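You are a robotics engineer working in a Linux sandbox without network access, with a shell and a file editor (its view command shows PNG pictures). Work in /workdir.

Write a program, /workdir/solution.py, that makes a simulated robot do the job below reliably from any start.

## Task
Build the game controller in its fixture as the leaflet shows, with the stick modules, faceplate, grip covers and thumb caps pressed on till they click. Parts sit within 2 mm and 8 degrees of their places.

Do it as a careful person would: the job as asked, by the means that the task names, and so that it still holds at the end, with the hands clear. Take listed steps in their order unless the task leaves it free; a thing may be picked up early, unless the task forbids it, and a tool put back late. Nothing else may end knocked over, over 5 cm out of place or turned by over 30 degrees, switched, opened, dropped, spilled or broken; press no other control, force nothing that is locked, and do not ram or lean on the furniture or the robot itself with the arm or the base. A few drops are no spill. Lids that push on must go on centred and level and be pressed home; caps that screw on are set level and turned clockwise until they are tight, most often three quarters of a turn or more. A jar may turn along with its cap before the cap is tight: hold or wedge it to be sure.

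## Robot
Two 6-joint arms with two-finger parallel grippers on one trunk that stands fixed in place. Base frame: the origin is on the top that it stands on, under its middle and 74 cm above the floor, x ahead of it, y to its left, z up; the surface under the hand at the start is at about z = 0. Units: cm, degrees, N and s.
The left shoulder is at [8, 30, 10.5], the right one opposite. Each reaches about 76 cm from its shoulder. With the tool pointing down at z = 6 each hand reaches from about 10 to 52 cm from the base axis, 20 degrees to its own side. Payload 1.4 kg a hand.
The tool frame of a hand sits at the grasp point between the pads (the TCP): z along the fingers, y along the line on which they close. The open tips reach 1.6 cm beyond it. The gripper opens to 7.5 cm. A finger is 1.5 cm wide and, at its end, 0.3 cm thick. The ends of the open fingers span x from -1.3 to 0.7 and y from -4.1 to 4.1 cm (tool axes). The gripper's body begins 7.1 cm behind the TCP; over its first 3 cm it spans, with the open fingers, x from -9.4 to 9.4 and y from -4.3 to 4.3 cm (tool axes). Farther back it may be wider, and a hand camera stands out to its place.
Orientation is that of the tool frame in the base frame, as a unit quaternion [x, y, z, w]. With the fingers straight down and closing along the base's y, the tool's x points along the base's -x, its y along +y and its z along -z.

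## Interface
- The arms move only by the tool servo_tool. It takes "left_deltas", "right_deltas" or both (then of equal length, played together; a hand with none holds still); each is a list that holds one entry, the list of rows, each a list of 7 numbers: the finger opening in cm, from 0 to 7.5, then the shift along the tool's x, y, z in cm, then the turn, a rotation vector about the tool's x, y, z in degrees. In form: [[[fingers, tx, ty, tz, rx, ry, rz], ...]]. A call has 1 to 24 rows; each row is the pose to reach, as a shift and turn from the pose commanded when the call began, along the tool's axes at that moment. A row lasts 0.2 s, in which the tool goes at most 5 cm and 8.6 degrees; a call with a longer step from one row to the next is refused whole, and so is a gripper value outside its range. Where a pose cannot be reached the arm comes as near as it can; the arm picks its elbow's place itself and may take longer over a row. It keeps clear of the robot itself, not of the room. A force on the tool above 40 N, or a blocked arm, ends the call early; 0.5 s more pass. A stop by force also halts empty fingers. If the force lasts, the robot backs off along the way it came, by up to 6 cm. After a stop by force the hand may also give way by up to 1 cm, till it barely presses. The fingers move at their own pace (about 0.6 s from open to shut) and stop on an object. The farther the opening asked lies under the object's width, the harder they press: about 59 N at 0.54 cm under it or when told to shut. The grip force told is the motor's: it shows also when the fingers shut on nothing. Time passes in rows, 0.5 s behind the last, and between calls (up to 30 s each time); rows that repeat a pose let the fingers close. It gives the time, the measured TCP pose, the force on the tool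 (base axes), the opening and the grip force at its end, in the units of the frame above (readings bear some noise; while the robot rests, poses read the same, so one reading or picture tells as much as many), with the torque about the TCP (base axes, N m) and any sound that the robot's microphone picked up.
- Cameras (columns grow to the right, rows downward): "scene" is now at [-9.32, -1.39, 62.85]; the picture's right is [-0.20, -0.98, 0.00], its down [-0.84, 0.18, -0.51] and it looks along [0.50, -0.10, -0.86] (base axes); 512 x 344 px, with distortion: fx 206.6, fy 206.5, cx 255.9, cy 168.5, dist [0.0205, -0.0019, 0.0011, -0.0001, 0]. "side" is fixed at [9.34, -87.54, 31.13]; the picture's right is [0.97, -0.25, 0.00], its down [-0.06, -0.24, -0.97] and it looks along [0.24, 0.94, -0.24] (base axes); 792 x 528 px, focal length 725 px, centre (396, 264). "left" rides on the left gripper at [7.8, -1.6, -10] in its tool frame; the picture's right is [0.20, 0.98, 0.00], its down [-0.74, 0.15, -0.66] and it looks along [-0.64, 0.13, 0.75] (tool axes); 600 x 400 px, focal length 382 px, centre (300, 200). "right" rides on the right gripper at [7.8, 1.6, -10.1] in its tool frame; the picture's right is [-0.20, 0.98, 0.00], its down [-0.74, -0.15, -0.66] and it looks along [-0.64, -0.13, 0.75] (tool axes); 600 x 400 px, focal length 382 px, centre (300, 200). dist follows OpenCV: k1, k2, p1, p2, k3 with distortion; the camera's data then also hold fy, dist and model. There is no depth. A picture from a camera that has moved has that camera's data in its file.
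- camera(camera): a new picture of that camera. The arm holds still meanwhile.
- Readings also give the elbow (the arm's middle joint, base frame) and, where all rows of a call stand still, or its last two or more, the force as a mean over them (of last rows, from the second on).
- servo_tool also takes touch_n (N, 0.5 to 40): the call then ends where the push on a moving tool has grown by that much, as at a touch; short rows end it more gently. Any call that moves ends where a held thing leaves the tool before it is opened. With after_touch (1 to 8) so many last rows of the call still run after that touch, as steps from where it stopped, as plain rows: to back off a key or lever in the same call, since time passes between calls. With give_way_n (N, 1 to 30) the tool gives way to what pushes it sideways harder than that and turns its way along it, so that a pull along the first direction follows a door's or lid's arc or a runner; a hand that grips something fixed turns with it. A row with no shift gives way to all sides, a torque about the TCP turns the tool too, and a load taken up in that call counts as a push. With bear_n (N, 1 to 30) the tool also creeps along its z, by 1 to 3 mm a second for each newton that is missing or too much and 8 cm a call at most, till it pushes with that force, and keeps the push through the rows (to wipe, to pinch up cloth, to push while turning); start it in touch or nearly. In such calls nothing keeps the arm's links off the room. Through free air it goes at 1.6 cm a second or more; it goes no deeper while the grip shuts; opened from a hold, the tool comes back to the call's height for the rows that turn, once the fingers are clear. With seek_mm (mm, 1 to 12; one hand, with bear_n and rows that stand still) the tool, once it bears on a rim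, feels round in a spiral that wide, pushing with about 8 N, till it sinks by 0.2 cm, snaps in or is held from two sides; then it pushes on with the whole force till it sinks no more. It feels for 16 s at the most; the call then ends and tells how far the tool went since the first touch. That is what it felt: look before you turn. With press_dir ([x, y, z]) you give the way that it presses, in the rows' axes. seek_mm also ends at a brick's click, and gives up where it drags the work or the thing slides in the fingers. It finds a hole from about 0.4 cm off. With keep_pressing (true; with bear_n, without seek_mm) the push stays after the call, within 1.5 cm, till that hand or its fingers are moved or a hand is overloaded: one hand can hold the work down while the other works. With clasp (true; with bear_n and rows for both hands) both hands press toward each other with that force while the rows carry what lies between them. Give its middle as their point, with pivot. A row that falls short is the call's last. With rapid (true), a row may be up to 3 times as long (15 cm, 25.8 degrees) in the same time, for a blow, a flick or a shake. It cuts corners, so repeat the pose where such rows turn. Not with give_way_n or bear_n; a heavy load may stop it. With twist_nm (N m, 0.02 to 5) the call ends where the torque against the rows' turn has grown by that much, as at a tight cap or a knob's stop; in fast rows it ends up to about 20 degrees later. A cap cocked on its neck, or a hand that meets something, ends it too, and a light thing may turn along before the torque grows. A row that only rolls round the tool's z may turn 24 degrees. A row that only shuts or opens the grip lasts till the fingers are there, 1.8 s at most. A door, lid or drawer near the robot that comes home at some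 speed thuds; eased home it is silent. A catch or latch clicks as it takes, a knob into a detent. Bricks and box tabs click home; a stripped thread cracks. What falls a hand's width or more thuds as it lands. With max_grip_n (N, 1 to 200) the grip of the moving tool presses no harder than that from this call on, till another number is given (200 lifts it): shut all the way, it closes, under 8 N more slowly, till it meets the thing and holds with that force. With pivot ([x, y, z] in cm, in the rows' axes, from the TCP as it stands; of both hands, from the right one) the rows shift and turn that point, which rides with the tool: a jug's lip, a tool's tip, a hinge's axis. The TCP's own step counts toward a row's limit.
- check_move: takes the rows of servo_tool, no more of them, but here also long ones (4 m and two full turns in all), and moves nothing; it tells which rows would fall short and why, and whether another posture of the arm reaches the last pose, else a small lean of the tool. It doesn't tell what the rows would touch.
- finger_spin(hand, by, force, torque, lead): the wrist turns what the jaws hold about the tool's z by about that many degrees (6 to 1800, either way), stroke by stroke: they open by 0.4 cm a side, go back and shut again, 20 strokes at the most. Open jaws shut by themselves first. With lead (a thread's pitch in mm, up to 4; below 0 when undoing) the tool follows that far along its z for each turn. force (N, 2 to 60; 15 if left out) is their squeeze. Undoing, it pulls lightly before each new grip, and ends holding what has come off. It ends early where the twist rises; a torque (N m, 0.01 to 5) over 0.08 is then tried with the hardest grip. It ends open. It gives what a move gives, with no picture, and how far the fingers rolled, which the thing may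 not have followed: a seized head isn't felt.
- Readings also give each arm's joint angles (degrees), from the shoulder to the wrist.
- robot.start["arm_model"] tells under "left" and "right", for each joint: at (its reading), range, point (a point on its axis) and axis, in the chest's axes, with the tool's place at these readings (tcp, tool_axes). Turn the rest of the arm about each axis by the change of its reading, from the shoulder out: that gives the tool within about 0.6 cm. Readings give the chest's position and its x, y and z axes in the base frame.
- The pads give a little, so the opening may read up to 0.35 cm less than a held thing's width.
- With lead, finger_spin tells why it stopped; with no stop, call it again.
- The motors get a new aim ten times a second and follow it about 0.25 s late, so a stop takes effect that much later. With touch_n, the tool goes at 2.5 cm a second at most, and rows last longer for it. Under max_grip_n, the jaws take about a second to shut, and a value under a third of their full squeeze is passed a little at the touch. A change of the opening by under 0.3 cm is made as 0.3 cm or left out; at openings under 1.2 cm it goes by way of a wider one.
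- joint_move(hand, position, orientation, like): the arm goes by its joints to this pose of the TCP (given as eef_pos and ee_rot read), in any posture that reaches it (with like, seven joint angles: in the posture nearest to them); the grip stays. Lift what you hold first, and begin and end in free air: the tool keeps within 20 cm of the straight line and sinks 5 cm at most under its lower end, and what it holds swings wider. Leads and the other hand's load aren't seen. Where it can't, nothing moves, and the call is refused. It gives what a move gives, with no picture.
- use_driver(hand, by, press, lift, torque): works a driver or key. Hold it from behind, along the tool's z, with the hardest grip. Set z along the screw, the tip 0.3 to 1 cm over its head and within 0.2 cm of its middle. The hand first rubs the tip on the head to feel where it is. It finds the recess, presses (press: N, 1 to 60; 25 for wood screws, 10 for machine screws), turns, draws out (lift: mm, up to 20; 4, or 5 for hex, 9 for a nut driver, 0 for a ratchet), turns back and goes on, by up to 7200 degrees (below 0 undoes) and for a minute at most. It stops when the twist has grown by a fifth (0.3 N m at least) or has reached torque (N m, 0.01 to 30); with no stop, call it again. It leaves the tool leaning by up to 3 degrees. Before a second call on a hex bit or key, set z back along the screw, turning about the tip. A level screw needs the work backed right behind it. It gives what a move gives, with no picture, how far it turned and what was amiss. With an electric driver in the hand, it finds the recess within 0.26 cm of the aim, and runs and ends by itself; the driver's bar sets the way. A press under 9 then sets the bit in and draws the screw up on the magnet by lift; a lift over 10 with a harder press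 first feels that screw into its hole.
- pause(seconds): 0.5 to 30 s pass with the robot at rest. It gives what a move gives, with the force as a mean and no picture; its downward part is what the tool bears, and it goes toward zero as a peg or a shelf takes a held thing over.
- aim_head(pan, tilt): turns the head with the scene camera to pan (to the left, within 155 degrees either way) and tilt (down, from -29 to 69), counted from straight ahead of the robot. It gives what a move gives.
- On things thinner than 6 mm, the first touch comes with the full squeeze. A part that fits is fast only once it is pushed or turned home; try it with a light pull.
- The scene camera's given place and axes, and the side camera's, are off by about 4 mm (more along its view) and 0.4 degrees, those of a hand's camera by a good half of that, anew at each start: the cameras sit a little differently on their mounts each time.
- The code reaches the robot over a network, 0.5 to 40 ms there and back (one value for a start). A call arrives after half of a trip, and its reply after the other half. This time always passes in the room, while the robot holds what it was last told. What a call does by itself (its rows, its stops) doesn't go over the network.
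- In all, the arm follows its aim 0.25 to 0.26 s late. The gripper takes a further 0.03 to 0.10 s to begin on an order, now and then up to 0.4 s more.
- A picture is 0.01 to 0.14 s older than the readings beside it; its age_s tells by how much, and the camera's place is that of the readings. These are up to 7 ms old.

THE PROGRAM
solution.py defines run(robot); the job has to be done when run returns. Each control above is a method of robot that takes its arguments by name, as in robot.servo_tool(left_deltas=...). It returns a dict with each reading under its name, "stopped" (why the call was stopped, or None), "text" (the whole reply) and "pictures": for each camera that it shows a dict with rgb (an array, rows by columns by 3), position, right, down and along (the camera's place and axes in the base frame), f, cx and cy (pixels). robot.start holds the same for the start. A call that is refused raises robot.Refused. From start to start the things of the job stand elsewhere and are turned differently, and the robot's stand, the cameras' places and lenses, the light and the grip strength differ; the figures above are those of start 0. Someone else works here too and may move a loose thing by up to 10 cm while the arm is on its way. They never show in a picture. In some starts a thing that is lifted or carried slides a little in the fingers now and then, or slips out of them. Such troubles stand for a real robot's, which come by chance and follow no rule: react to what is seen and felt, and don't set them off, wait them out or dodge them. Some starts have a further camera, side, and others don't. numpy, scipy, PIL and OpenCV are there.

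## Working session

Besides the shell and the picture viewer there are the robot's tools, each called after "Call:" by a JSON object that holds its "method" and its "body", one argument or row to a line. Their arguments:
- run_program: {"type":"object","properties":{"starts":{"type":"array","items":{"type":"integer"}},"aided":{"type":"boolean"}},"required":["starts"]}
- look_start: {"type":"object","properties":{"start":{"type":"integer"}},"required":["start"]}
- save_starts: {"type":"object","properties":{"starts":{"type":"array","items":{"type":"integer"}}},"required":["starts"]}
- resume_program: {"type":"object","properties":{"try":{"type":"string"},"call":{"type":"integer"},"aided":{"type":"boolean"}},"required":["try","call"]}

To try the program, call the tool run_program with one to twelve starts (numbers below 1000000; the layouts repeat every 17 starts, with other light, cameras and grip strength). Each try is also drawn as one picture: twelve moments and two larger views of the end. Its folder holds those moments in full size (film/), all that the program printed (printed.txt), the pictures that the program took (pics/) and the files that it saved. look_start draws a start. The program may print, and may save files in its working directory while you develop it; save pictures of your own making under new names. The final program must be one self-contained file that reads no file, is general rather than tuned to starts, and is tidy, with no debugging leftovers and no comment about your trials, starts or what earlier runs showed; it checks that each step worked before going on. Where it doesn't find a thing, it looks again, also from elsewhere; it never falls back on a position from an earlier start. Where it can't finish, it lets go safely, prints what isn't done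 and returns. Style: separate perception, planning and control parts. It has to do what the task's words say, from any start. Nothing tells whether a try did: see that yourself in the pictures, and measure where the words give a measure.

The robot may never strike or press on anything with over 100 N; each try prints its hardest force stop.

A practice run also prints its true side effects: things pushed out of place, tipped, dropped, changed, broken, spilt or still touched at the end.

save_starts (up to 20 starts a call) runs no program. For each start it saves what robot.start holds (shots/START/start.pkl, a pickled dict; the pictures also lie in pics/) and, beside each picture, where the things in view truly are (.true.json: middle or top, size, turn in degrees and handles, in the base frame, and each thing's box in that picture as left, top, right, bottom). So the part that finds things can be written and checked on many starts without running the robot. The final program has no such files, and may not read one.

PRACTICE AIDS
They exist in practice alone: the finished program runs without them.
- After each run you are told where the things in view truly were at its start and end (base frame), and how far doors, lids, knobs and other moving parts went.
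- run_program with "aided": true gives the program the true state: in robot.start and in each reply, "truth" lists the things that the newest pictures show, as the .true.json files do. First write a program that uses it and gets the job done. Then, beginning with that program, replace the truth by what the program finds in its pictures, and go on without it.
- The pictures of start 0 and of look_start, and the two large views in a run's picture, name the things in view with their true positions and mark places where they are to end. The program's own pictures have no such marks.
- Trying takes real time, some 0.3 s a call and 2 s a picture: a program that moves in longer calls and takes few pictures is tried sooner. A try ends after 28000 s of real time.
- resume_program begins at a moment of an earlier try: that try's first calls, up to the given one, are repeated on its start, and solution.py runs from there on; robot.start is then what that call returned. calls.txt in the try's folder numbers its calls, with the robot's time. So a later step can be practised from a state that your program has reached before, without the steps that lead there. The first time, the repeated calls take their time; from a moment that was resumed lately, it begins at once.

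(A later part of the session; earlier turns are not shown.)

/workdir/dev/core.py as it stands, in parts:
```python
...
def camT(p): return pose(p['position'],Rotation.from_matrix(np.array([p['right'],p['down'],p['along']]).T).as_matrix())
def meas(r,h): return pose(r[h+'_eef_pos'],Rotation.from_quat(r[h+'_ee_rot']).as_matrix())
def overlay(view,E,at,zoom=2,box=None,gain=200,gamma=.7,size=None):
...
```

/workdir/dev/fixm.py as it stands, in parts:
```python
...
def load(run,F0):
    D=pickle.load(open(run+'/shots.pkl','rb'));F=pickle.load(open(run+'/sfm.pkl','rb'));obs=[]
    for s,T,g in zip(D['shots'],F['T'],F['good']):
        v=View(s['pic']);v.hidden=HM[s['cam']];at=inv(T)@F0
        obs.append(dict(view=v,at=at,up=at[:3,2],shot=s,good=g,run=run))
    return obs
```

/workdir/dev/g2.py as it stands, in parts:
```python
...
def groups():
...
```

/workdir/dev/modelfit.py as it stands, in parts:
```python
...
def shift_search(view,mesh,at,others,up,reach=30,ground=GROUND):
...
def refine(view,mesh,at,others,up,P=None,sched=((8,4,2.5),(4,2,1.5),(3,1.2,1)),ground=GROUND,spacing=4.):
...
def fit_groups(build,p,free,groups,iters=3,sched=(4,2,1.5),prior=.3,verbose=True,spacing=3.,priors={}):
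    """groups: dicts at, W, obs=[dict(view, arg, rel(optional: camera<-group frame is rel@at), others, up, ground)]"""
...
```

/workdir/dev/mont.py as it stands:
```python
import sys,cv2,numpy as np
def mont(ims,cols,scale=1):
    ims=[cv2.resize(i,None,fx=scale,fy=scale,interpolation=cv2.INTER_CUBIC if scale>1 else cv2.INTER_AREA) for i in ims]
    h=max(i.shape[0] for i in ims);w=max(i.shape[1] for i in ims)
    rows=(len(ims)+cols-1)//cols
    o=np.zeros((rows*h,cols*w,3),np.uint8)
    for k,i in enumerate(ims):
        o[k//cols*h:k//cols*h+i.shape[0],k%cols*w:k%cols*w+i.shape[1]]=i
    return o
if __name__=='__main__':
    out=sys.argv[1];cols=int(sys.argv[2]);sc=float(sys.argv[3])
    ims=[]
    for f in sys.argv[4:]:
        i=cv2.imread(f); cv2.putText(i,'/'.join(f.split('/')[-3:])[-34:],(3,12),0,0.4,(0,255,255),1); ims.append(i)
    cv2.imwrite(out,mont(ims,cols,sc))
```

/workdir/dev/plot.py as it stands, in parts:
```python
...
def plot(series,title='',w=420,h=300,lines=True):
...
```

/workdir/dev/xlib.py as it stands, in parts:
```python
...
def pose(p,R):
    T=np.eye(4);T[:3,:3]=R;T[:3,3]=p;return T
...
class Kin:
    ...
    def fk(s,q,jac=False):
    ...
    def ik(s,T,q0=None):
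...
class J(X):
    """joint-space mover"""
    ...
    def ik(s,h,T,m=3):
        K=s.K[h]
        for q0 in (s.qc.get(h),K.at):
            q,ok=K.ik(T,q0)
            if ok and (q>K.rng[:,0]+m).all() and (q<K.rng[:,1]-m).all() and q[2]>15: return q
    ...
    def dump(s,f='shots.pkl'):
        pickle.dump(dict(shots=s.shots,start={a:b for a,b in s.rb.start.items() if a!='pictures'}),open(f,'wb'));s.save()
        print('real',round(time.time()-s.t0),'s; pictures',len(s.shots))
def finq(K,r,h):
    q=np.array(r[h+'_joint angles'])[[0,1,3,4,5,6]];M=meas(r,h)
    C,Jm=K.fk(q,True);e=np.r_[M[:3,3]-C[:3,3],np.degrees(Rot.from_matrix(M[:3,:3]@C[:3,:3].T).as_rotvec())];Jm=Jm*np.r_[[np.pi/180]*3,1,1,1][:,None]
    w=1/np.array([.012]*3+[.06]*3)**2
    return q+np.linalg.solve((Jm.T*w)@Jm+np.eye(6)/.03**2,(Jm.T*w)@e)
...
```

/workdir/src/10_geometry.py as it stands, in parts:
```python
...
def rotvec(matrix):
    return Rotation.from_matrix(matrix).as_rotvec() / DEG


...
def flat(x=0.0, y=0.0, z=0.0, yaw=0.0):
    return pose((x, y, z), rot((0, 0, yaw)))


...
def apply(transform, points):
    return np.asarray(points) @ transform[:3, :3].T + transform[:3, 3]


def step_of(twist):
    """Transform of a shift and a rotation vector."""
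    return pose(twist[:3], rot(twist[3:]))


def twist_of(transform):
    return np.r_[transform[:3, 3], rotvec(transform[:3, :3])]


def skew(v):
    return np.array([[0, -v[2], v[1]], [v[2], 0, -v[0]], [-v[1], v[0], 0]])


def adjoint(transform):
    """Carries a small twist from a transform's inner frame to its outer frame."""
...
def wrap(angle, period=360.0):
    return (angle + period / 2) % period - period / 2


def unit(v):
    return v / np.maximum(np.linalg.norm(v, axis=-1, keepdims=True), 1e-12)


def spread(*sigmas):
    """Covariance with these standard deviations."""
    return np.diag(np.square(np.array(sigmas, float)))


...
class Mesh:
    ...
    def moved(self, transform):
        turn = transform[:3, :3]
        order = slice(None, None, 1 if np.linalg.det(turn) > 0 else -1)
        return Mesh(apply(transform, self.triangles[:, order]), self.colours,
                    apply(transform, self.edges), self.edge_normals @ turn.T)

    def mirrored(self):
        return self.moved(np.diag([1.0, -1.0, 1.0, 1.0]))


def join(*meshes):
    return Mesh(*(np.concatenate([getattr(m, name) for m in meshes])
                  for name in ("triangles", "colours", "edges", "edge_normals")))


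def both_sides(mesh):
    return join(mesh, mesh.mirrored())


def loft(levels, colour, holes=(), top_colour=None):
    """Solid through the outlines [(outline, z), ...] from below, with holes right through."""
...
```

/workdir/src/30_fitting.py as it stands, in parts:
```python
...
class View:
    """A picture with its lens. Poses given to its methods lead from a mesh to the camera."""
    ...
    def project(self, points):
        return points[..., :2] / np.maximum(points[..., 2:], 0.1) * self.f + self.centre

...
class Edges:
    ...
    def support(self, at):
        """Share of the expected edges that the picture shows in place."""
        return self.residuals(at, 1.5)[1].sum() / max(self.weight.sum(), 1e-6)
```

View /workdir/dev/v/a.png

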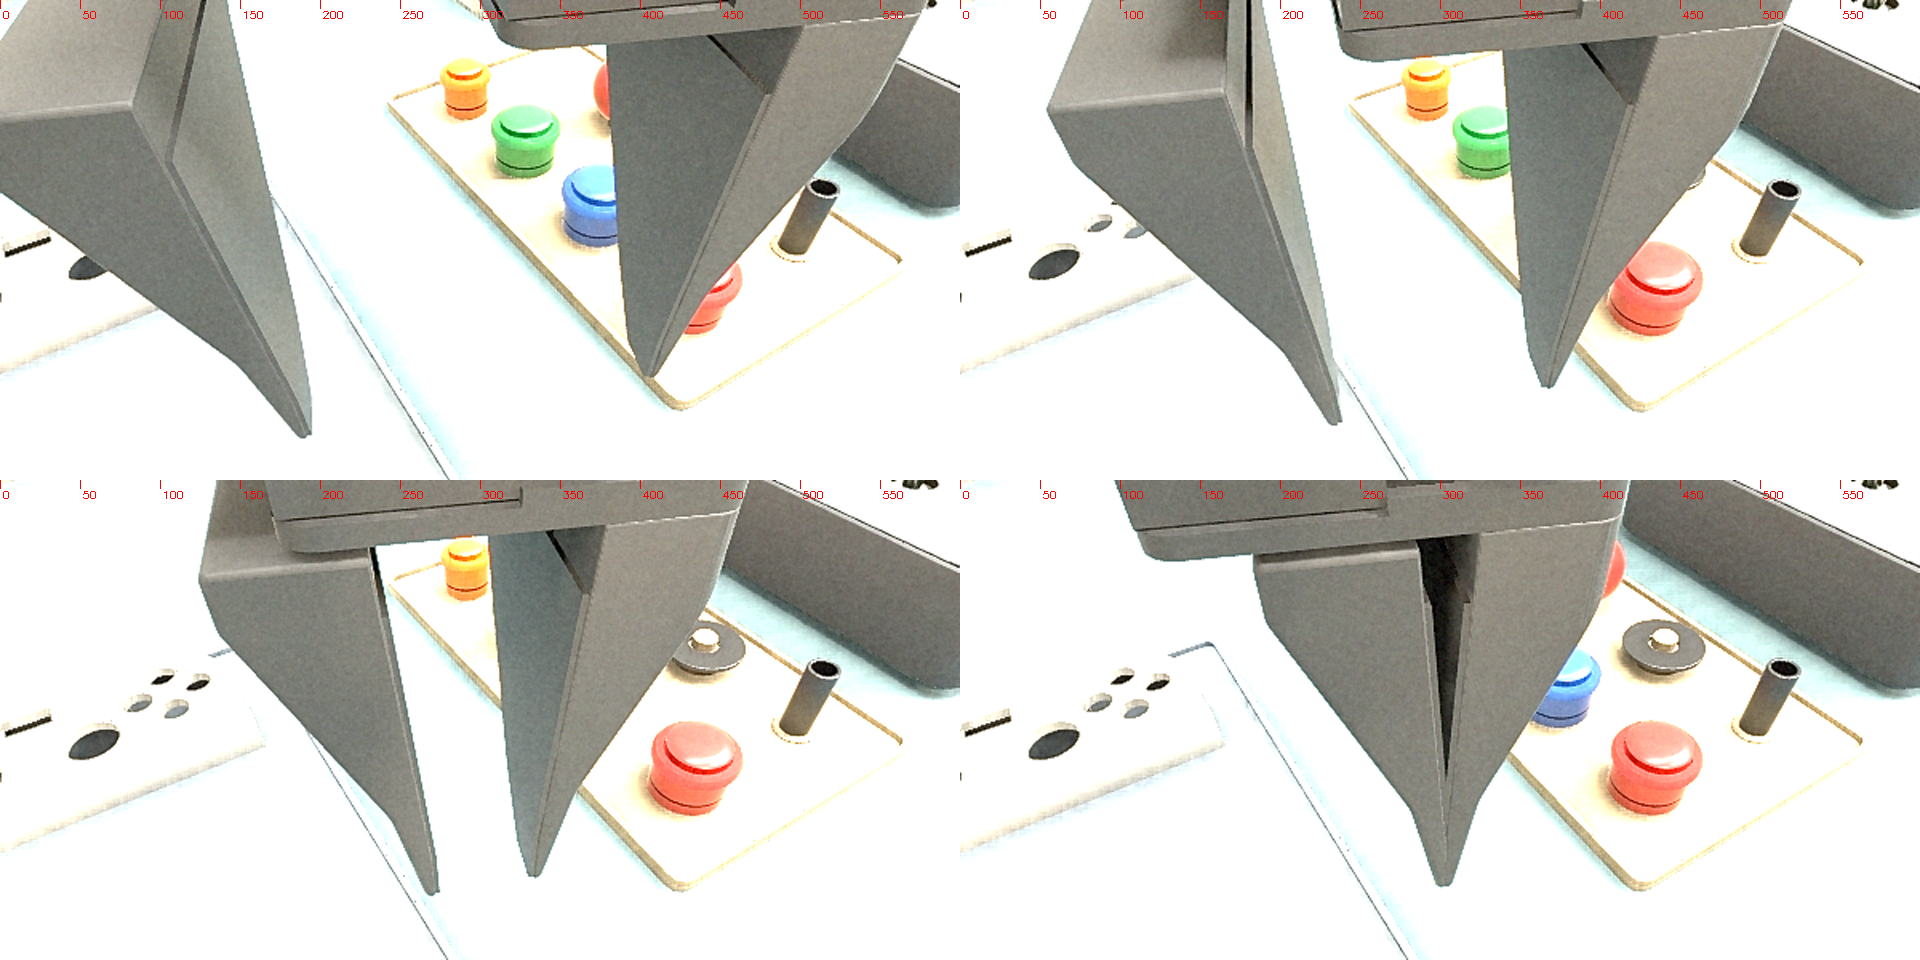

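```bash
cd /workdir/dev && cat > g5.py <<'EOF'
from core import *
from scipy.optimize import least_squares
D=pickle.load(open('../runs/007_start0/shots.pkl','rb'));S=[s for s in D['shots'] if s['tag']=='finger' and s['cam']=='right']
at=inv(camT(S[0]['pic']))@meas(S[0]['r'],'right');v=View(S[0]['pic'])
W=[7.5,4.5,2,0]
PT=dict(tip=[(0,1,304,437),(0,-1,652,376),(1,1,1335,424),(1,-1,1548,386),(2,1,432,893),(2,-1,535,877)],
 klow=[(0,1,238,362),(0,-1,702,290),(1,1,1284,353),(1,-1,1592,300),(2,1,394,824),(2,-1,574,793),(3,1,1411,808),(3,-1,1479,800)],
 khigh=[(0,-1,868,112),(1,1,1074,162),(1,-1,1750,113),(2,1,220,633),(2,-1,712,597),(3,1,1266,620),(3,-1,1600,603)],
 pad=[(0,1,172,163),(0,-1,766,97),(1,1,1250,150),(1,-1,1631,104),(2,-1,585,595),(3,-1,1466,602)],
 topo=[(1,1,1048,115),(2,1,200,585),(3,1,1255,575)],topi=[(0,1,133,108),(1,1,1228,97),(2,1,369,570),(3,1,1420,560)],back=[(0,1,310,397),(0,-1,627,338),(1,-1,1529,350)])
def res(x):
    A=step_of(x[:6])@at;R=[x[:6]/.22*.3]
    for k,(n,L) in enumerate(PT.items()):
        X=x[6+3*k:9+3*k]
        for t,s,u,w in L: R.append(v.project(apply(A,[X[0],s*(X[1]+W[t]/2),X[2]]))-[599.5-(u-960*(t%2)+.5)/1.6,399.5-(w-480*(t//2)+.5)/1.6])
    return np.concatenate(R)
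s=least_squares(res,np.zeros(6+3*len(PT)));print(s.fun.std(),s.x[:6])
for k,n in enumerate(PT): print(n,s.x[6+3*k:9+3*k])
EOF
python3 g5.py
```

```text
2.6487858371450477 [-0.158  0.022  0.024  0.271  1.049  0.797]
tip [0.922 0.009 0.534]
klow [ 0.691  0.62  -1.724]
khigh [ 0.163  2.552 -5.32 ]
pad [ 0.629  0.305 -5.73 ]
topo [ 0.771  2.421 -6.444]
topi [ 0.681  0.466 -6.42 ]
back [ 0.118 -0.266  0.234]
```

```bash
cd /workdir/dev && cat >> g5.py <<'EOF'
i=6
for n,L in PT.items():
    print(n,np.round(s.fun[i:i+2*len(L)],1));i+=2*len(L)
for t in range(4): print(twist_of(inv(camT(S[2*t]['pic']))@meas(S[2*t]['r'],'right')),S[2*t]['r']['right_grip_width'],S[2*t]['pic'].get('age_s'))
def res2(x):
    A=step_of(x[:6])@at;R=[x[:6]/.22*.3]
    for k,(n,L) in enumerate(PT.items()):
        for t,s,u,w in L:
            X=x[6+6*k+3*(s>0):][:3]
            R.append(v.project(apply(A,[X[0],s*(X[1]+W[t]/2),X[2]]))-[599.5-(u-960*(t%2)+.5)/1.6,399.5-(w-480*(t//2)+.5)/1.6])
    return np.concatenate(R+[x[6:]*1e-3])
s=least_squares(res2,np.zeros(6+6*len(PT)));print(s.fun.std(),s.x[:6])
for k,n in enumerate(PT): print(n,s.x[6+6*k:12+6*k])
EOF
python3 g5.py
```

```text
2.6487858371450477 [-0.158  0.022  0.024  0.271  1.049  0.797]
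tip [0.922 0.009 0.534]
klow [ 0.691  0.62  -1.724]
khigh [ 0.163  2.552 -5.32 ]
pad [ 0.629  0.305 -5.73 ]
topo [ 0.771  2.421 -6.444]
topi [ 0.681  0.466 -6.42 ]
back [ 0.118 -0.266  0.234]
tip [ 4.3  0.9 -0.4 -0.8  1.1  0.5  0.8 -1.4 -1.7 -0.1  3.2 -0.3]
klow [ 2.7  0.2 -2.  -2.4  0.8  2.6  0.  -2.7 -0.2  3.4  3.4 -0.3  0.8 -1.6  1.6 -0.6]
khigh [-1.6  9.2 -6.8 -4.2  3.   4.7 -2.4 -3.9  0.7  2.8  3.8 -7.5 -5.7  2.8]
pad [ 1.7  4.2 -0.3 -2.  -2.4  3.4  1.3 -3.3  0.9 -1.5 -4.  -1.3]
topo [ 1.   0.7 -2.3  0.5  1.2 -1.2]
topi [ 0.7 -0.1  0.2 -0.  -3.4  1.1  2.5 -1. ]
back [ 1.5  3.3 -2.  -2.6  2.5 -1.3]
[  0.02   -0.706  12.831  29.617  36.174 -96.808] 7.5 0.102
[  0.014  -0.71   12.8    29.545  36.164 -96.728] 4.49 0.11
[  0.016  -0.709  12.8    29.539  36.164 -96.745] 1.99 0.096
[  0.021  -0.718  12.805  29.655  36.214 -96.721] 0.0 0.104
1.1243929860340491 [-0.     0.    -0.     0.288  1.366  0.553]
tip [ 0.635  0.459  0.98   0.46  -0.212  1.29 ]
klow [ 0.462  1.004 -1.489  0.606  0.384 -1.571]
khigh [ 0.487  2.573 -5.381  0.724  2.189 -5.801]
pad [ 0.783  0.431 -5.866  0.28   0.193 -5.431]
topo [ 0.    -0.    -0.     0.749  2.209 -6.437]
topi [ 0.    -0.     0.     0.674  0.25  -6.418]
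back [-0.755  0.487  1.336  0.233 -0.536  0.254]
```

```bash
cd /workdir/dev && cat >> g5.py <<'EOF'
def res3(x):
    W[3]=x[-1];return res(x[:-1])
s=least_squares(res3,np.zeros(7+3*len(PT)));print(s.fun.std(),s.x[:6],s.x[-1])
i=6
for k,(n,L) in enumerate(PT.items()):
    print(n,s.x[6+3*k:9+3*k],np.round(s.fun[i:i+2*len(L)],1));i+=2*len(L)
EOF
python3 g5.py | tail -8
```

```text
2.3128376355952227 [-0.256  0.036  0.04   0.304  1.267  0.786] -0.3462564192239629
tip [0.793 0.058 0.738] [ 3.   1.  -0.1 -0.8  0.7  0.5  0.3 -1.2 -1.3 -0.1  1.9 -0.1]
klow [ 0.456  0.745 -1.444] [ 2.1  0.2 -1.  -2.5  1.8  2.4 -0.6 -2.6  2.2  3.   1.3  0.  -1.5 -1.3  3.9 -0.9]
khigh [-0.102  2.746 -5.153] [ 0.   8.8 -5.5 -4.1  2.5  4.6  0.7 -4.1 -1.6  2.8  0.5 -7.1 -3.1  2.5]
pad [ 0.381  0.423 -5.579] [ 0.3  4.5  0.8 -2.3 -1.3  3.4  0.2 -3.3 -2.3 -1.2 -1.4 -1.5]
topo [ 0.257  2.678 -6.169] [-0.4  0.9  1.1  0.2 -0.7 -1.1]
topi [ 0.423  0.596 -6.284] [-0.9  0.2  1.5 -0.1  0.1  0.7 -0.7 -0.8]
back [-0.092 -0.18   0.521] [ 1.2  3.3 -1.6 -2.6  1.7 -1.2]
```

```bash
cd /workdir/dev && cat > g6.py <<'EOF'
from g2 import groups
from fixm import *
# level: z, front x, back x, inner y, front thickness, back thickness
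L0=[(1.25,.3,-.45,.15,.1,.1),(1.0,.42,-.8,.15,.17,.15),(-1.25,.48,-2.1,.2,.52,.5),(-3.3,.52,-3.6,.25,1.5,1.2),(-5.3,.58,-6,.3,2.2,1.6),(-6.3,.6,-8.3,.35,2.1,1.8)]
FP={'shut':-.33}
for s in 'AB':
    for i,l in enumerate(L0):
        for k,v in zip('zfbytu',l): FP[f'{s}{k}{i}']=v
def finger(p,s):
    L=[]
    for i in range(6):
        z,f,b,y,t,u=(p[f'{s}{k}{i}'] for k in 'zfbytu')
        if i==3:
            k=(z-p[s+'z2'])/(p[s+'z4']-p[s+'z2']);f,y,t=(p[f'{s}{n}2']*(1-k)+p[f'{s}{n}4']*k for n in 'fyt')
        L.append((np.array([(b,y),(f,y),(f,y+t),(b,y+u)]),z))
    return loft(L[::-1],(45,45,45))
def hand(p,w):
    w=p['shut'] if w<.05 else w
    m=join(finger(p,'A').moved(flat(0,w/2)),finger(p,'B').moved(flat(0,w/2)).mirrored());k=m.edges[:,:,2].max(1)>-6.0;m.edges=m.edges[k];m.edge_normals=m.edge_normals[k];return m
def show(G):
    o=[]
    for g in G[:2]: o+=[overlay(ob['view'],[ob['E']],[g['at']],1,gain=150) for ob in g['obs'][::3]]
    o+=[overlay(g['obs'][0]['view'],[g['obs'][0]['E']],[g['at']],1,gain=150) for g in G[2:14:2]]
    cv2.imwrite('v/a.png',mont(o,3,.9))
if __name__=='__main__':
    G=groups();p=dict(FP)
    own=[g for g in G if g['kind']=='own'];oth=[g for g in G if g['kind']=='other']
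    for g in own:
        g['W']=np.linalg.inv(adjoint(inv(g['at']))@spread(.01,.01,.015,.01,.01,.01)@adjoint(inv(g['at'])).T)
        for ob in g['obs']:
            v=ob['view'];v.hidden=np.zeros((400,600),bool);v.hidden[345:]=True
    fr=[k for k in p if k[1:] not in('z3','f3','y3','t3','z5')]
    for sc in((16,10,5),(10,6,3),(6,3,1.5)): p=fit_groups(hand,p,fr,own,2,sc,prior=.03,spacing=5.)
    for g in oth:
        ob=g['obs'][0];m=hand(p,ob['arg'])
        g['at']=shift_search(ob['view'],m,g['at'],[],ob['up'],30,ob['ground'])
        g['at'],ob['E'],_=refine(ob['view'],m,g['at'],[],ob['up'],spread(.3,.3,.3,1,1,1),((14,8,4),(8,4,2)),ob['ground'])
    for sc in((10,6,3),(6,3,1.5),(4,2,1.)): p=fit_groups(hand,p,fr,G,2,sc,prior=.05,spacing=4.)
    for s in 'AB': print(np.array([[p[f'{s}{k}{i}'] for k in 'zfbytu'] for i in range(6)]))
    print(p['shut']);
    for g in own: print(g['h'],twist_of(g['at']@inv(g['at0'])))
    show(G);pickle.dump((p,[g['at'] for g in G]),open('g6.pkl','wb'))
EOF
python3 g6.py
```

```text
rms 0.837 support 0.677
rms 0.587 support 0.754
rms 0.433 support 0.767
rms 0.67 support 0.691
rms 0.425 support 0.71
rms 0.347 support 0.709
[[ 1.566  0.466 -0.575 -0.138  0.269  0.204]
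 [ 1.137  0.496 -0.97  -0.168  0.37   0.354]
 [-1.228  0.539 -3.109 -0.069  0.67   0.649]
 [-3.3    0.52  -4.976  0.25   1.5    1.397]
 [-5.533  0.571 -5.894  0.196  2.173  1.793]
 [-6.3    0.575 -8.319  0.403  1.96   1.937]]
[[ 1.472  0.529 -0.551  0.167  0.256 -0.013]
 [ 1.081  0.544 -0.931  0.138  0.361  0.194]
 [-1.235  0.559 -2.954  0.227  0.673  0.519]
 [-3.3    0.52  -4.809  0.25   1.5    1.197]
 [-5.41   0.546 -6.035  0.488  2.17   2.293]
 [-6.3    0.507 -8.313  0.586  2.068  1.896]]
-0.21455271705461534
left [-0.211  0.122  0.169 -0.03  -0.028  0.02 ]
right [ 0.125  0.118 -0.046 -0.017  0.03   0.003]
left [ 0.216 -0.033  0.146  0.016  0.028 -0.031]
right [-0.192 -0.189 -0.245  0.032 -0.042  0.004]
```

View /workdir/dev/v/a.png

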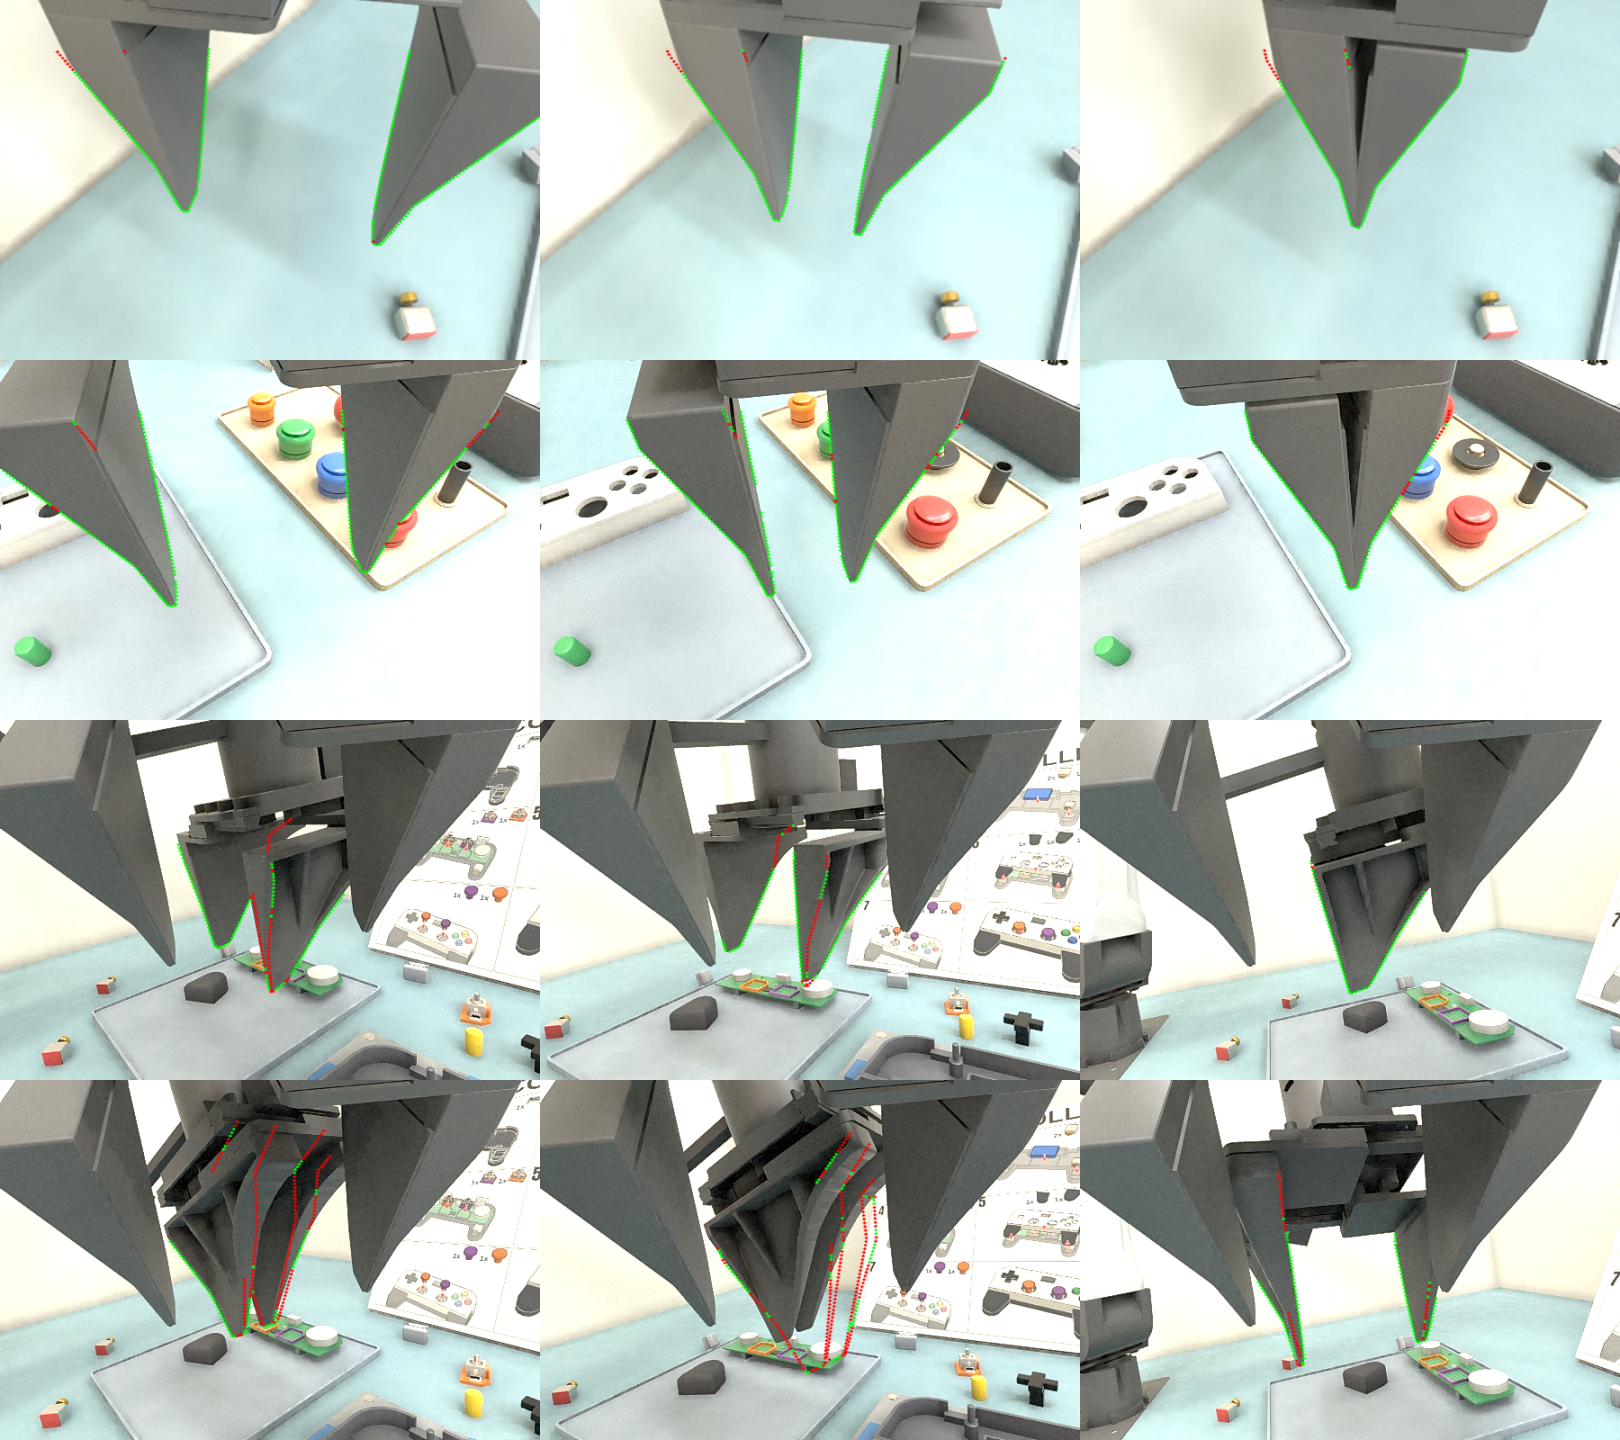

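```bash
cd /workdir/dev && cat > g7.py <<'EOF'
from g6 import *
p0,ats=pickle.load(open('g6.pkl','rb'))
G=groups()
for g,a in zip(G,ats): g['at0']=g['at'].copy();g['at']=a@flat(0,-.15)
p={k[1:]:(p0['A'+k[1:]]+p0['B'+k[1:]])/2 for k in p0 if k[0]=='A'};p.update(shut=-.21,b4=-7.4,b5=-9.3,z4=-5.2,u0=.2,u1=.3,t4=2.1,t5=2.1)
def fing(p):
    L=[]
    for i in range(6):
        z,f,b,y,t,u=(p[f'{k}{i}'] for k in 'zfbytu')
        if i==3:
            k=(z-p['z2'])/(p['z4']-p['z2']);f,y,t=(p[f'{n}2']*(1-k)+p[f'{n}4']*k for n in 'fyt')
        L.append((np.array([(b,y),(f,y),(f,y+t),(b,y+u)]),z))
    return loft(L[::-1],(45,45,45))
def hand(p,w):
    w=p['shut'] if w<.05 else w
    m=both_sides(fing(p).moved(flat(0,w/2)));k=m.edges[:,:,2].max(1)>-4.0;m.edges=m.edges[k];m.edge_normals=m.edge_normals[k];return m
own=[g for g in G if g['kind']=='own'];oth=[g for g in G if g['kind']=='other']
for g in own:
    g['W']=np.linalg.inv(adjoint(inv(g['at']))@spread(.1,.1,.15,.03,.03,.03)@adjoint(inv(g['at'])).T)
    for ob in g['obs']:
        v=ob['view'];v.hidden=np.zeros((400,600),bool);v.hidden[320:]=True
for g in oth:
    ob=g['obs'][0];m=hand(p,ob['arg']);best=None
    for a in [g['at']]+[g['at0']@step_of(np.r_[np.random.randn(3)*.6,0,0,0]) for _ in range(6)]:
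        a=shift_search(ob['view'],m,a,[],ob['up'],30,ob['ground'])
        a,E,_=refine(ob['view'],m,a,[],ob['up'],spread(.3,.3,.3,1,1,1),((14,8,4),(8,4,2),(4,2,1.5)),ob['ground'])
        if best is None or E.support(a)>best[0]: best=E.support(a),a
    g['at']=best[1];g['sup']=best[0]
G=own+[g for g in oth if g['sup']>.45];print(len(G))
fr=[k for k in p if k not in('z3','f3','y3','t3','z5','z4','f5','y5','t5','u5','b5')]
for sc in((8,4,2),(6,3,1.5),(4,2,1.),(4,2,1.)): p=fit_groups(hand,p,fr,G,2,sc,prior=.05,spacing=4.)
print(np.array([[p[f'{k}{i}'] for k in 'zfbytu'] for i in range(6)]),p['shut'])
for g in own: print(g['h'],twist_of(g['at']@inv(g['at0'])),np.round([ob['E'].support(g['at']) for ob in g['obs']],2))
pickle.dump(p,open('g7.pkl','wb'))
EOF
python3 g7.py
```

```text
27
rms 0.346 support 0.81
rms 0.303 support 0.812
rms 0.246 support 0.818
rms 0.246 support 0.818
[[ 1.564  0.551 -0.509  0.01   0.273  0.269]
 [ 0.859  0.565 -1.152 -0.01   0.419  0.422]
 [-1.186  0.594 -3.002  0.085  0.673  0.668]
 [-3.3    0.52  -4.88   0.25   1.5    1.417]
 [-5.2    0.61  -7.641  0.332  2.094  2.084]
 [-6.3    0.541 -9.3    0.495  2.1    1.917]] -0.22046821558284863
left [-0.392  0.151  0.23  -0.052  0.043  0.09 ] [0.95 0.94 0.94 0.95 0.92 0.95 0.94 0.95]
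right [-0.007  0.246 -0.094  0.028 -0.006  0.055] [0.9  0.89 0.92 0.92 0.93 0.93 0.91 0.91]
left [ 0.082 -0.011  0.206  0.038 -0.105 -0.072] [0.91 0.83 0.92 0.94 0.9  0.83 0.88 0.92]
right [-0.349 -0.086 -0.315 -0.001 -0.003  0.055] [0.72 0.69 0.82 0.75 0.67 0.84 0.84 0.74]
```

```bash
cd /workdir/dev && cat > k1.py <<'EOF'
from core import *
from xlib import Kin,finq
from plot import plot
ims=[]
for run,h in(('009_start9','left'),('006_start0','right'),('010_start9','right')):
    D=pickle.load(open(f'../runs/{run}/shots.pkl','rb'));st=D['start'];K=Kin(st['arm_model'][h],np.array(st['chest position']))
    G=pickle.load(open(f'../runs/{run}/log.pkl','rb'));X=[];Y=[]
    for name,k,r,_,dt,cmd in G[3:]:
        if name!='servo_tool' or h+'_deltas' not in k: continue
        q=finq(K,r,h);qc=K.ik(cmd[h],q)[0];T,J=K.fk(q,True)
        tau=J[:3].T@r[h+'_contact_force']/100+J[3:].T@r[h+'_ft_torque'];X.append(qc-q);Y.append(tau)
    X=np.array(X);Y=np.array(Y);c=np.array([np.polyfit(X[:,j],Y[:,j],1) for j in range(6)])
    print(run,'kp',c[:,0]/DEG,'zero at',-c[:,1]/c[:,0],'res deg',np.array([np.std(Y[:,j]-np.polyval(c[j],X[:,j]))/abs(c[j,0]) for j in range(6)]))
    ims+=[plot([(X[:,j],Y[:,j])],f'{run} J{j+1}',300,260,False) for j in range(6)]
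cv2.imwrite('v/a.png',mont(ims,6))
print(st['arm_model']['right']);print(G[-1][2]['text'])
EOF
python3 k1.py
```

```text
009_start9 kp [-20.115  -4.996 -16.882 -23.353  -3.85   -2.884] zero at [ 0.038  1.013  0.118  0.445  0.473 -0.14 ] res deg [0.501 3.084 1.54  0.709 1.296 0.669]
006_start0 kp [-17.92   11.572 -56.419  26.644  -0.209  -1.137] zero at [ 0.091 -0.199  0.005 -0.071  0.092 -0.276] res deg [ 0.622  1.599  0.303  1.212 36.317  4.721]
010_start9 kp [ -9.821  -1.521 -35.351  -3.812  -1.591  -1.988] zero at [ 0.07   0.596 -0.316 -0.46  -0.226  0.09 ] res deg [0.95  8.877 0.62  5.142 3.252 0.953]
{'at': [0.62, 25.34, 0.0, 73.58, 81.7, 89.46, 0.76], 'range': [[-148.0, 173.0], [-88.0, 118.0], [0.0, 0.0], [2.0, 175.0], [-88.0, 88.0], [2.0, 178.0], [-118.0, 118.0]], 'point': [[6.0, -30.0, -4.09], [8.0, -29.98, 0.0], [8.0, -29.98, 0.0], [19.3, -29.85, 23.86], [44.43, -29.58, 25.99], [48.3, -29.54, 18.55], [44.31, -29.55, 15.06]], 'axis': [[0.0, 0.0, 1.0], [-0.0108, 0.9999, 0.0], [0.0, 0.0, 0.0], [-0.0108, 0.9999, 0.0], [-0.0108, 0.9999, 0.0], [-0.9999, -0.0108, 0.0108], [-0.0109, 0.0093, -0.9999]], 'slides': [False, False, False, False, False, False, False], 'tcp': [39.77, -29.42, 2.01], 'tool_axes': [[-0.9999, 0.0025, 0.0109], [0.0026, 1.0, 0.0093], [-0.0109, 0.0093, -0.9999]]}
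time_s: 560.4
left_eef_pos: [31.02, 11.28, 7.91]
left_ee_rot: [0.259, 0.965, -0.014, 0.051]
left_contact_force: [0.0, -0.4, 0.9]
left_ft_torque: [0.08, 0.04, -0.01]
left_grip_width: 7.49
left_grasp_force: 0.0
left_joint angles: [36.3, 13.4, 0.0, 99.3, 61.2, 90.6, 6.2]
left_elbow: [12.6, 25.2, 36.2]
right_eef_pos: [30.82, -11.98, 8.1]
right_ee_rot: [-0.263, 0.963, 0.02, 0.054]
right_contact_force: [-0.7, -1.1, 0.3]
right_ft_torque: [-0.07, 0.02, -0.03]
right_grip_width: 7.49
right_grasp_force: 0.1
right_joint angles: [35.3, 11.6, 0.0, 101.0, 60.7, 90.0, 4.8]
right_elbow: [12.0, -25.81, 36.41]
left joints allow a turn about the tool's z of: [130.0, -110.0]
right joints allow a turn about the tool's z of: [120.0, -130.0]
chest position: [0.0, -0.0, 10.49]
chest axes: [[1.0, 0.0, 0.0], [0.0, 1.0, 0.0], [0.0, 0.0, 1.0]]
head pan, tilt: [4.8, 55.9]
```

View /workdir/dev/v/a.png

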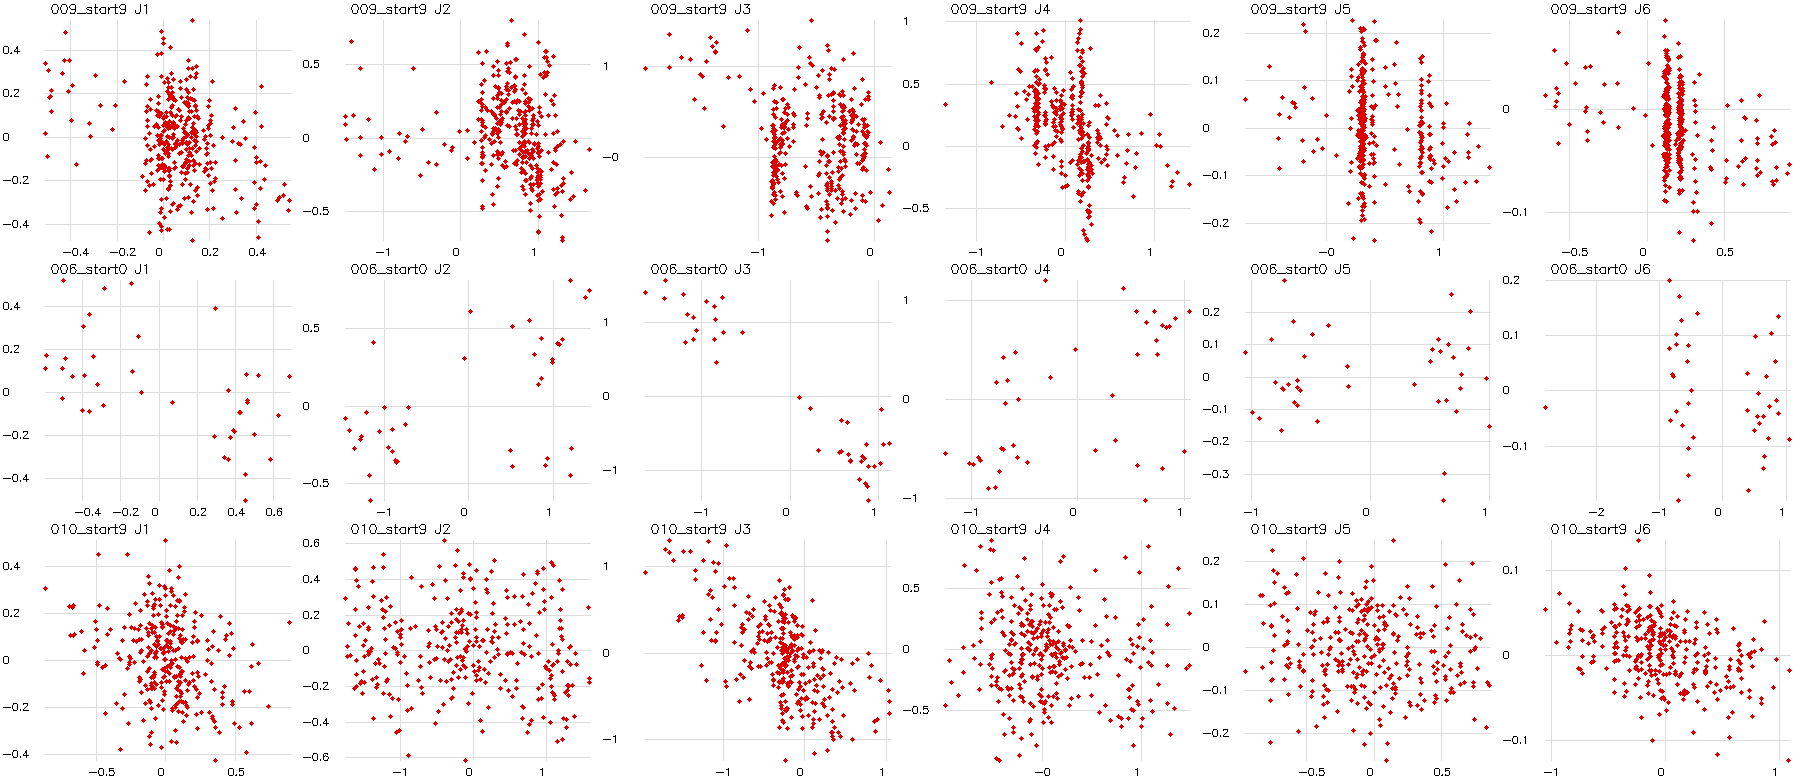

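```bash
cd /workdir && cat > src/40_chain.py <<'EOF'
# =====================================================================================
# Perception, part 2: the arm's kinematics, and how the true arm differs from its readings
# =====================================================================================

JOINTS = [0, 1, 3, 4, 5, 6]


def turns(axis, angles):
    """Rotation matrices about one axis."""
    cross, angles = skew(axis), np.asarray(angles)[..., None, None] * DEG
    return np.eye(3) + np.sin(angles) * cross + (1 - np.cos(angles)) * (cross @ cross)


def bearing(vectors):
    """Angle of vectors in the arm's plane, from straight up toward straight ahead."""
    return np.arctan2(vectors[..., 0], vectors[..., 2]) / DEG


class Chain:
    """A turning base, three pitch joints, a wrist and a roll. Works on stacks of poses."""

    def __init__(self, model, chest):
        self.low, self.high = np.array(model["range"], float)[JOINTS].T
        self.zero = np.array(model["at"], float)[JOINTS]
        self.points = apply(chest, np.array(model["point"], float)[JOINTS])
        self.axes = unit(np.array(model["axis"], float)[JOINTS]) @ chest[:3, :3].T
        self.tool = chest @ pose(model["tcp"], Rotation.from_matrix(np.array(model["tool_axes"]).T).as_matrix())
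        square = self.zero * (0, 1, 1, 1, 0, 0) + (0, 0, 0, 0, 90, 0)
        self.tool, self.points, self.axes = self.forward(square)
        self.zero = square
        self.wrist = self.points[5] + self.axes[5] * (self.axes[5] @ (self.points[4] - self.points[5]))

    def forward(self, q):
        """The tool's pose, and a point and the direction of each joint's axis."""
        change = np.asarray(q, float) - self.zero
        stack = change.shape[:-1]
        turn, shift = np.broadcast_to(np.eye(3), stack + (3, 3)), np.zeros(stack + (3,))
        points, axes = np.zeros(stack + (6, 3)), np.zeros(stack + (6, 3))
        for k in range(6):
            points[..., k, :], axes[..., k, :] = turn @ self.points[k] + shift, turn @ self.axes[k]
            turn = turn @ turns(self.axes[k], change[..., k])
            shift = points[..., k, :] - turn @ self.points[k]
        tool = np.zeros(stack + (4, 4))
        tool[..., :3, :3], tool[..., :3, 3], tool[..., 3, 3] = turn @ self.tool[:3, :3], turn @ self.tool[:3, 3] + shift, 1
        return tool, points, axes

    def jacobian(self, q, point=None):
        """Shift of a point that rides with the tool, and turn, for a degree of each joint."""
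        tool, points, axes = self.forward(q)
        point = tool[:3, 3] if point is None else point
        return np.vstack([np.cross(axes, point - points).T * DEG, axes.T])

    def inverse(self, tools, margin=3.0):
        """Joint angles with the elbow up, and whether they reach the poses within their ranges."""
        motion = tools @ inv(self.tool)
        wrist = motion[..., :3, :3] @ self.wrist + motion[..., :3, 3] - self.points[0]
        base = np.arctan2(wrist[..., 1], wrist[..., 0]) / DEG
        back = turns(self.axes[0], -base)
        wrist, turn = (back @ wrist[..., None])[..., 0] + self.points[0], back @ motion[..., :3, :3]
        pointing = turn @ self.axes[5]
        swing = np.arcsin(np.clip(pointing[..., 1] * np.cross(self.axes[4], self.axes[5])[1], -1, 1)) / DEG
        pitch = wrap(bearing(pointing) - bearing(self.axes[5]))
        rest = turns(self.axes[4], -swing) @ turns(self.axes[1], -pitch) @ turn @ self.axes[4]
        roll = np.arctan2(rest @ np.cross(self.axes[5], self.axes[4]), rest @ self.axes[4]) / DEG
        reach = wrist - turns(self.axes[1], pitch) @ (self.wrist - self.points[3]) - self.points[1]
        upper, lower = self.points[2] - self.points[1], self.points[3] - self.points[2]
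        a, b, c = np.hypot(*upper[::2]), np.hypot(*lower[::2]), np.hypot(reach[..., 0], reach[..., 2])
        cosine = (c ** 2 - a ** 2 - b ** 2) / (2 * a * b)
        bend = np.arccos(np.clip(cosine, -1, 1))
        shoulder = bearing(reach) - np.arctan2(b * np.sin(bend), a + b * np.cos(bend)) / DEG - bearing(upper)
        elbow = bend / DEG - wrap(bearing(lower) - bearing(upper))
        q = self.zero + np.stack([base, shoulder, elbow, pitch - shoulder - elbow, swing, roll], -1)
        return q, (cosine < 0.94) & ((q > self.low + margin) & (q < self.high - margin)).all(-1)

    def joints_of(self, reply, side):
        """Joint angles that agree with both the rounded joint readings and the finer pose readings."""
        q = np.array(reply[side + "_joint angles"], float)[JOINTS]
        jacobian, weight = self.jacobian(q), np.repeat([0.012, 0.06], 3) ** -2.0
        error = offset_between(self.forward(q)[0], read_pose(reply, side))
        return q + np.linalg.solve((jacobian.T * weight) @ jacobian + np.eye(6) / 0.03 ** 2, (jacobian.T * weight) @ error)


def read_pose(reply, side):
    return pose(reply[side + "_eef_pos"], Rotation.from_quat(reply[side + "_ee_rot"]).as_matrix())


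def camera_pose(picture):
    axes = np.array([picture["right"], picture["down"], picture["along"]], float).T
    return pose(picture["position"], Rotation.from_matrix(axes).as_matrix())


def offset_between(start, end):
    """Shift and turn, in the outer axes, from one pose to another."""
    return np.r_[end[:3, 3] - start[:3, 3], rotvec(end[:3, :3] @ start[:3, :3].T)]
EOF
cd dev && cat > k2.py <<'EOF'
from core import *
from xlib import Kin
for s in(0,5,9):
  st=pickle.load(open(f'../shots/{s}/start.pkl','rb'))
  for h in('left','right'):
    chest=pose(st['chest position'],np.array(st['chest axes']).T);C=Chain(st['arm_model'][h],chest);K=Kin(st['arm_model'][h],chest[:3,3])
    q=np.random.uniform([-80,-20,30,-60,50,-110],[80,60,130,80,130,110],(500,6));t=time.time();T=C.forward(q)[0];qq,ok=C.inverse(T);t=time.time()-t
    print(np.abs(K.fk(q[0])-T[0]).max(),ok.mean(),np.percentile(np.abs(qq-q)[ok],95,axis=0),round(t,4),st['chest position'],C.wrist[1])
t=time.time();[C.forward(q[0]) for _ in range(100)];print((time.time()-t)/100)
t=time.time();[C.inverse(T[0]) for _ in range(100)];print((time.time()-t)/100)
EOF
python3 k2.py
```

```text
7.105427357601002e-15 0.444 [83.906 68.484 67.325 43.384 68.933 65.937] 0.0015 [-0.01, 0.0, 10.5] 30.004445408552364
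3.552713678800501e-14 0.958 [0.011 0.005 0.009 0.004 0.015 0.007] 0.0014 [-0.01, 0.0, 10.5] -30.001039541109403
2.1316282072803006e-14 0.432 [89.361 84.966 73.809 44.633 78.252 72.328] 0.0014 [0.01, 0.01, 10.49] 30.010404989662828
7.105427357601002e-15 0.946 [0.011 0.011 0.019 0.008 0.011 0.006] 0.0014 [0.01, 0.01, 10.49] -29.989166991465385
1.5987211554602254e-14 0.37 [73.963 59.74  62.899 36.374 66.208 65.887] 0.0014 [0.0, -0.0, 10.49] 30.00469730629098
2.1316282072803006e-14 0.942 [0.009 0.001 0.002 0.005 0.008 0.008] 0.0013 [0.0, -0.0, 10.49] -29.997844343013956
0.00010617971420288086
0.00012813806533813478
```

```bash
cd /workdir/dev && python3 -c "
import pickle;st=pickle.load(open('../shots/0/start.pkl','rb'));print(st['arm_model']['left'])"
```

```text
{'at': [0.53, 24.75, 0.0, 75.73, 79.77, 89.33, 0.89], 'range': [[-148.0, 173.0], [-88.0, 118.0], [0.0, 0.0], [2.0, 175.0], [-88.0, 88.0], [2.0, 178.0], [-118.0, 118.0]], 'point': [[6.0, 30.0, -4.09], [8.0, 29.98, 0.0], [8.0, 29.98, 0.0], [19.05, 29.88, 23.98], [44.23, 29.64, 25.42], [48.15, 29.61, 18.01], [44.19, 29.61, 14.49]], 'axis': [[0.0, 0.0, -1.0], [0.0092, 1.0, 0.0], [0.0, 0.0, 0.0], [0.0092, 1.0, 0.0], [0.0092, 1.0, 0.0], [1.0, -0.0092, -0.0042], [0.0043, 0.0116, 0.9999]], 'slides': [False, False, False, False, False, False, False], 'tcp': [39.73, 29.43, 1.41], 'tool_axes': [[-1.0, -0.0063, 0.0044], [-0.0063, 0.9999, -0.0115], [-0.0043, -0.0116, -0.9999]]}
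```

```bash
cd /workdir/dev && sed -i 's|base = np.arctan2(wrist\[..., 1\], wrist\[..., 0\]) / DEG|base = np.arctan2(wrist[..., 1], wrist[..., 0]) / DEG * self.axes[0, 2]|' ../src/40_chain.py && python3 k2.py
cat > exp/e8.py <<'EOF'
def run(robot):
    st=robot.start;rg=np.random.default_rng(0);L=[];t0=time.time()
    chest=pose(st['chest position'],np.array(st['chest axes']).T)
    for h,sg in(('left',1),('right',-1)):
        C=Chain(st['arm_model'][h],chest);T0=read_pose(st,h);n=0
        while n<330:
            if n%3: r,a=rg.uniform(6,22),rg.uniform(-110,110);p=[6+r*np.cos(a*DEG),sg*30+r*np.sin(a*DEG),rg.uniform(2,10)]
            else: p=[rg.uniform(2,18),rg.uniform(-12,12),rg.uniform(2,12)]
            R=rot([*rg.normal(0,14,2),0])@rot([0,0,rg.uniform(-180,180)])@np.diag([-1.,1,-1]);T=pose(p,R);q,ok=C.inverse(T)
            if not ok: continue
            n+=1;up=pose(T[:3,3]+[0,0,0],R)
            r=robot.check_move(**{h+'_deltas':[[[3.,*map(float,twist_of(inv(T0)@T))]]]});L.append((h,T,q,r['text']))
    pickle.dump(L,open('L.pkl','wb'));print(time.time()-t0)
EOF
cat > mk2.sh <<'EOF'
#!/bin/bash
(cat /workdir/src/*.py; echo "import pickle,time,sys,os"; for f in "$@"; do cat /workdir/dev/exp/$f.py; done) > /workdir/solution.py
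EOF
chmod +x mk2.sh; ./mk2.sh e8
```

```text
4.263256414560601e-14 0.954 [0.011 0.008 0.015 0.006 0.005 0.008] 0.0013 [-0.01, 0.0, 10.5] 30.004445408552364
1.4210854715202004e-14 0.96 [0.008 0.005 0.008 0.004 0.013 0.005] 0.0012 [-0.01, 0.0, 10.5] -30.001039541109403
7.105427357601002e-15 0.962 [0.002 0.002 0.005 0.005 0.008 0.002] 0.0012 [0.01, 0.01, 10.49] 30.010404989662828
2.4868995751603507e-14 0.962 [0.012 0.011 0.019 0.009 0.01  0.008] 0.0012 [0.01, 0.01, 10.49] -29.989166991465385
2.3092638912203256e-14 0.938 [0.014 0.002 0.004 0.007 0.009 0.011] 0.0013 [0.0, -0.0, 10.49] 30.00469730629098
2.1316282072803006e-14 0.948 [0.01  0.001 0.002 0.005 0.008 0.007] 0.0014 [0.0, -0.0, 10.49] -29.997844343013956
0.00011406660079956055
0.00013414621353149414
```

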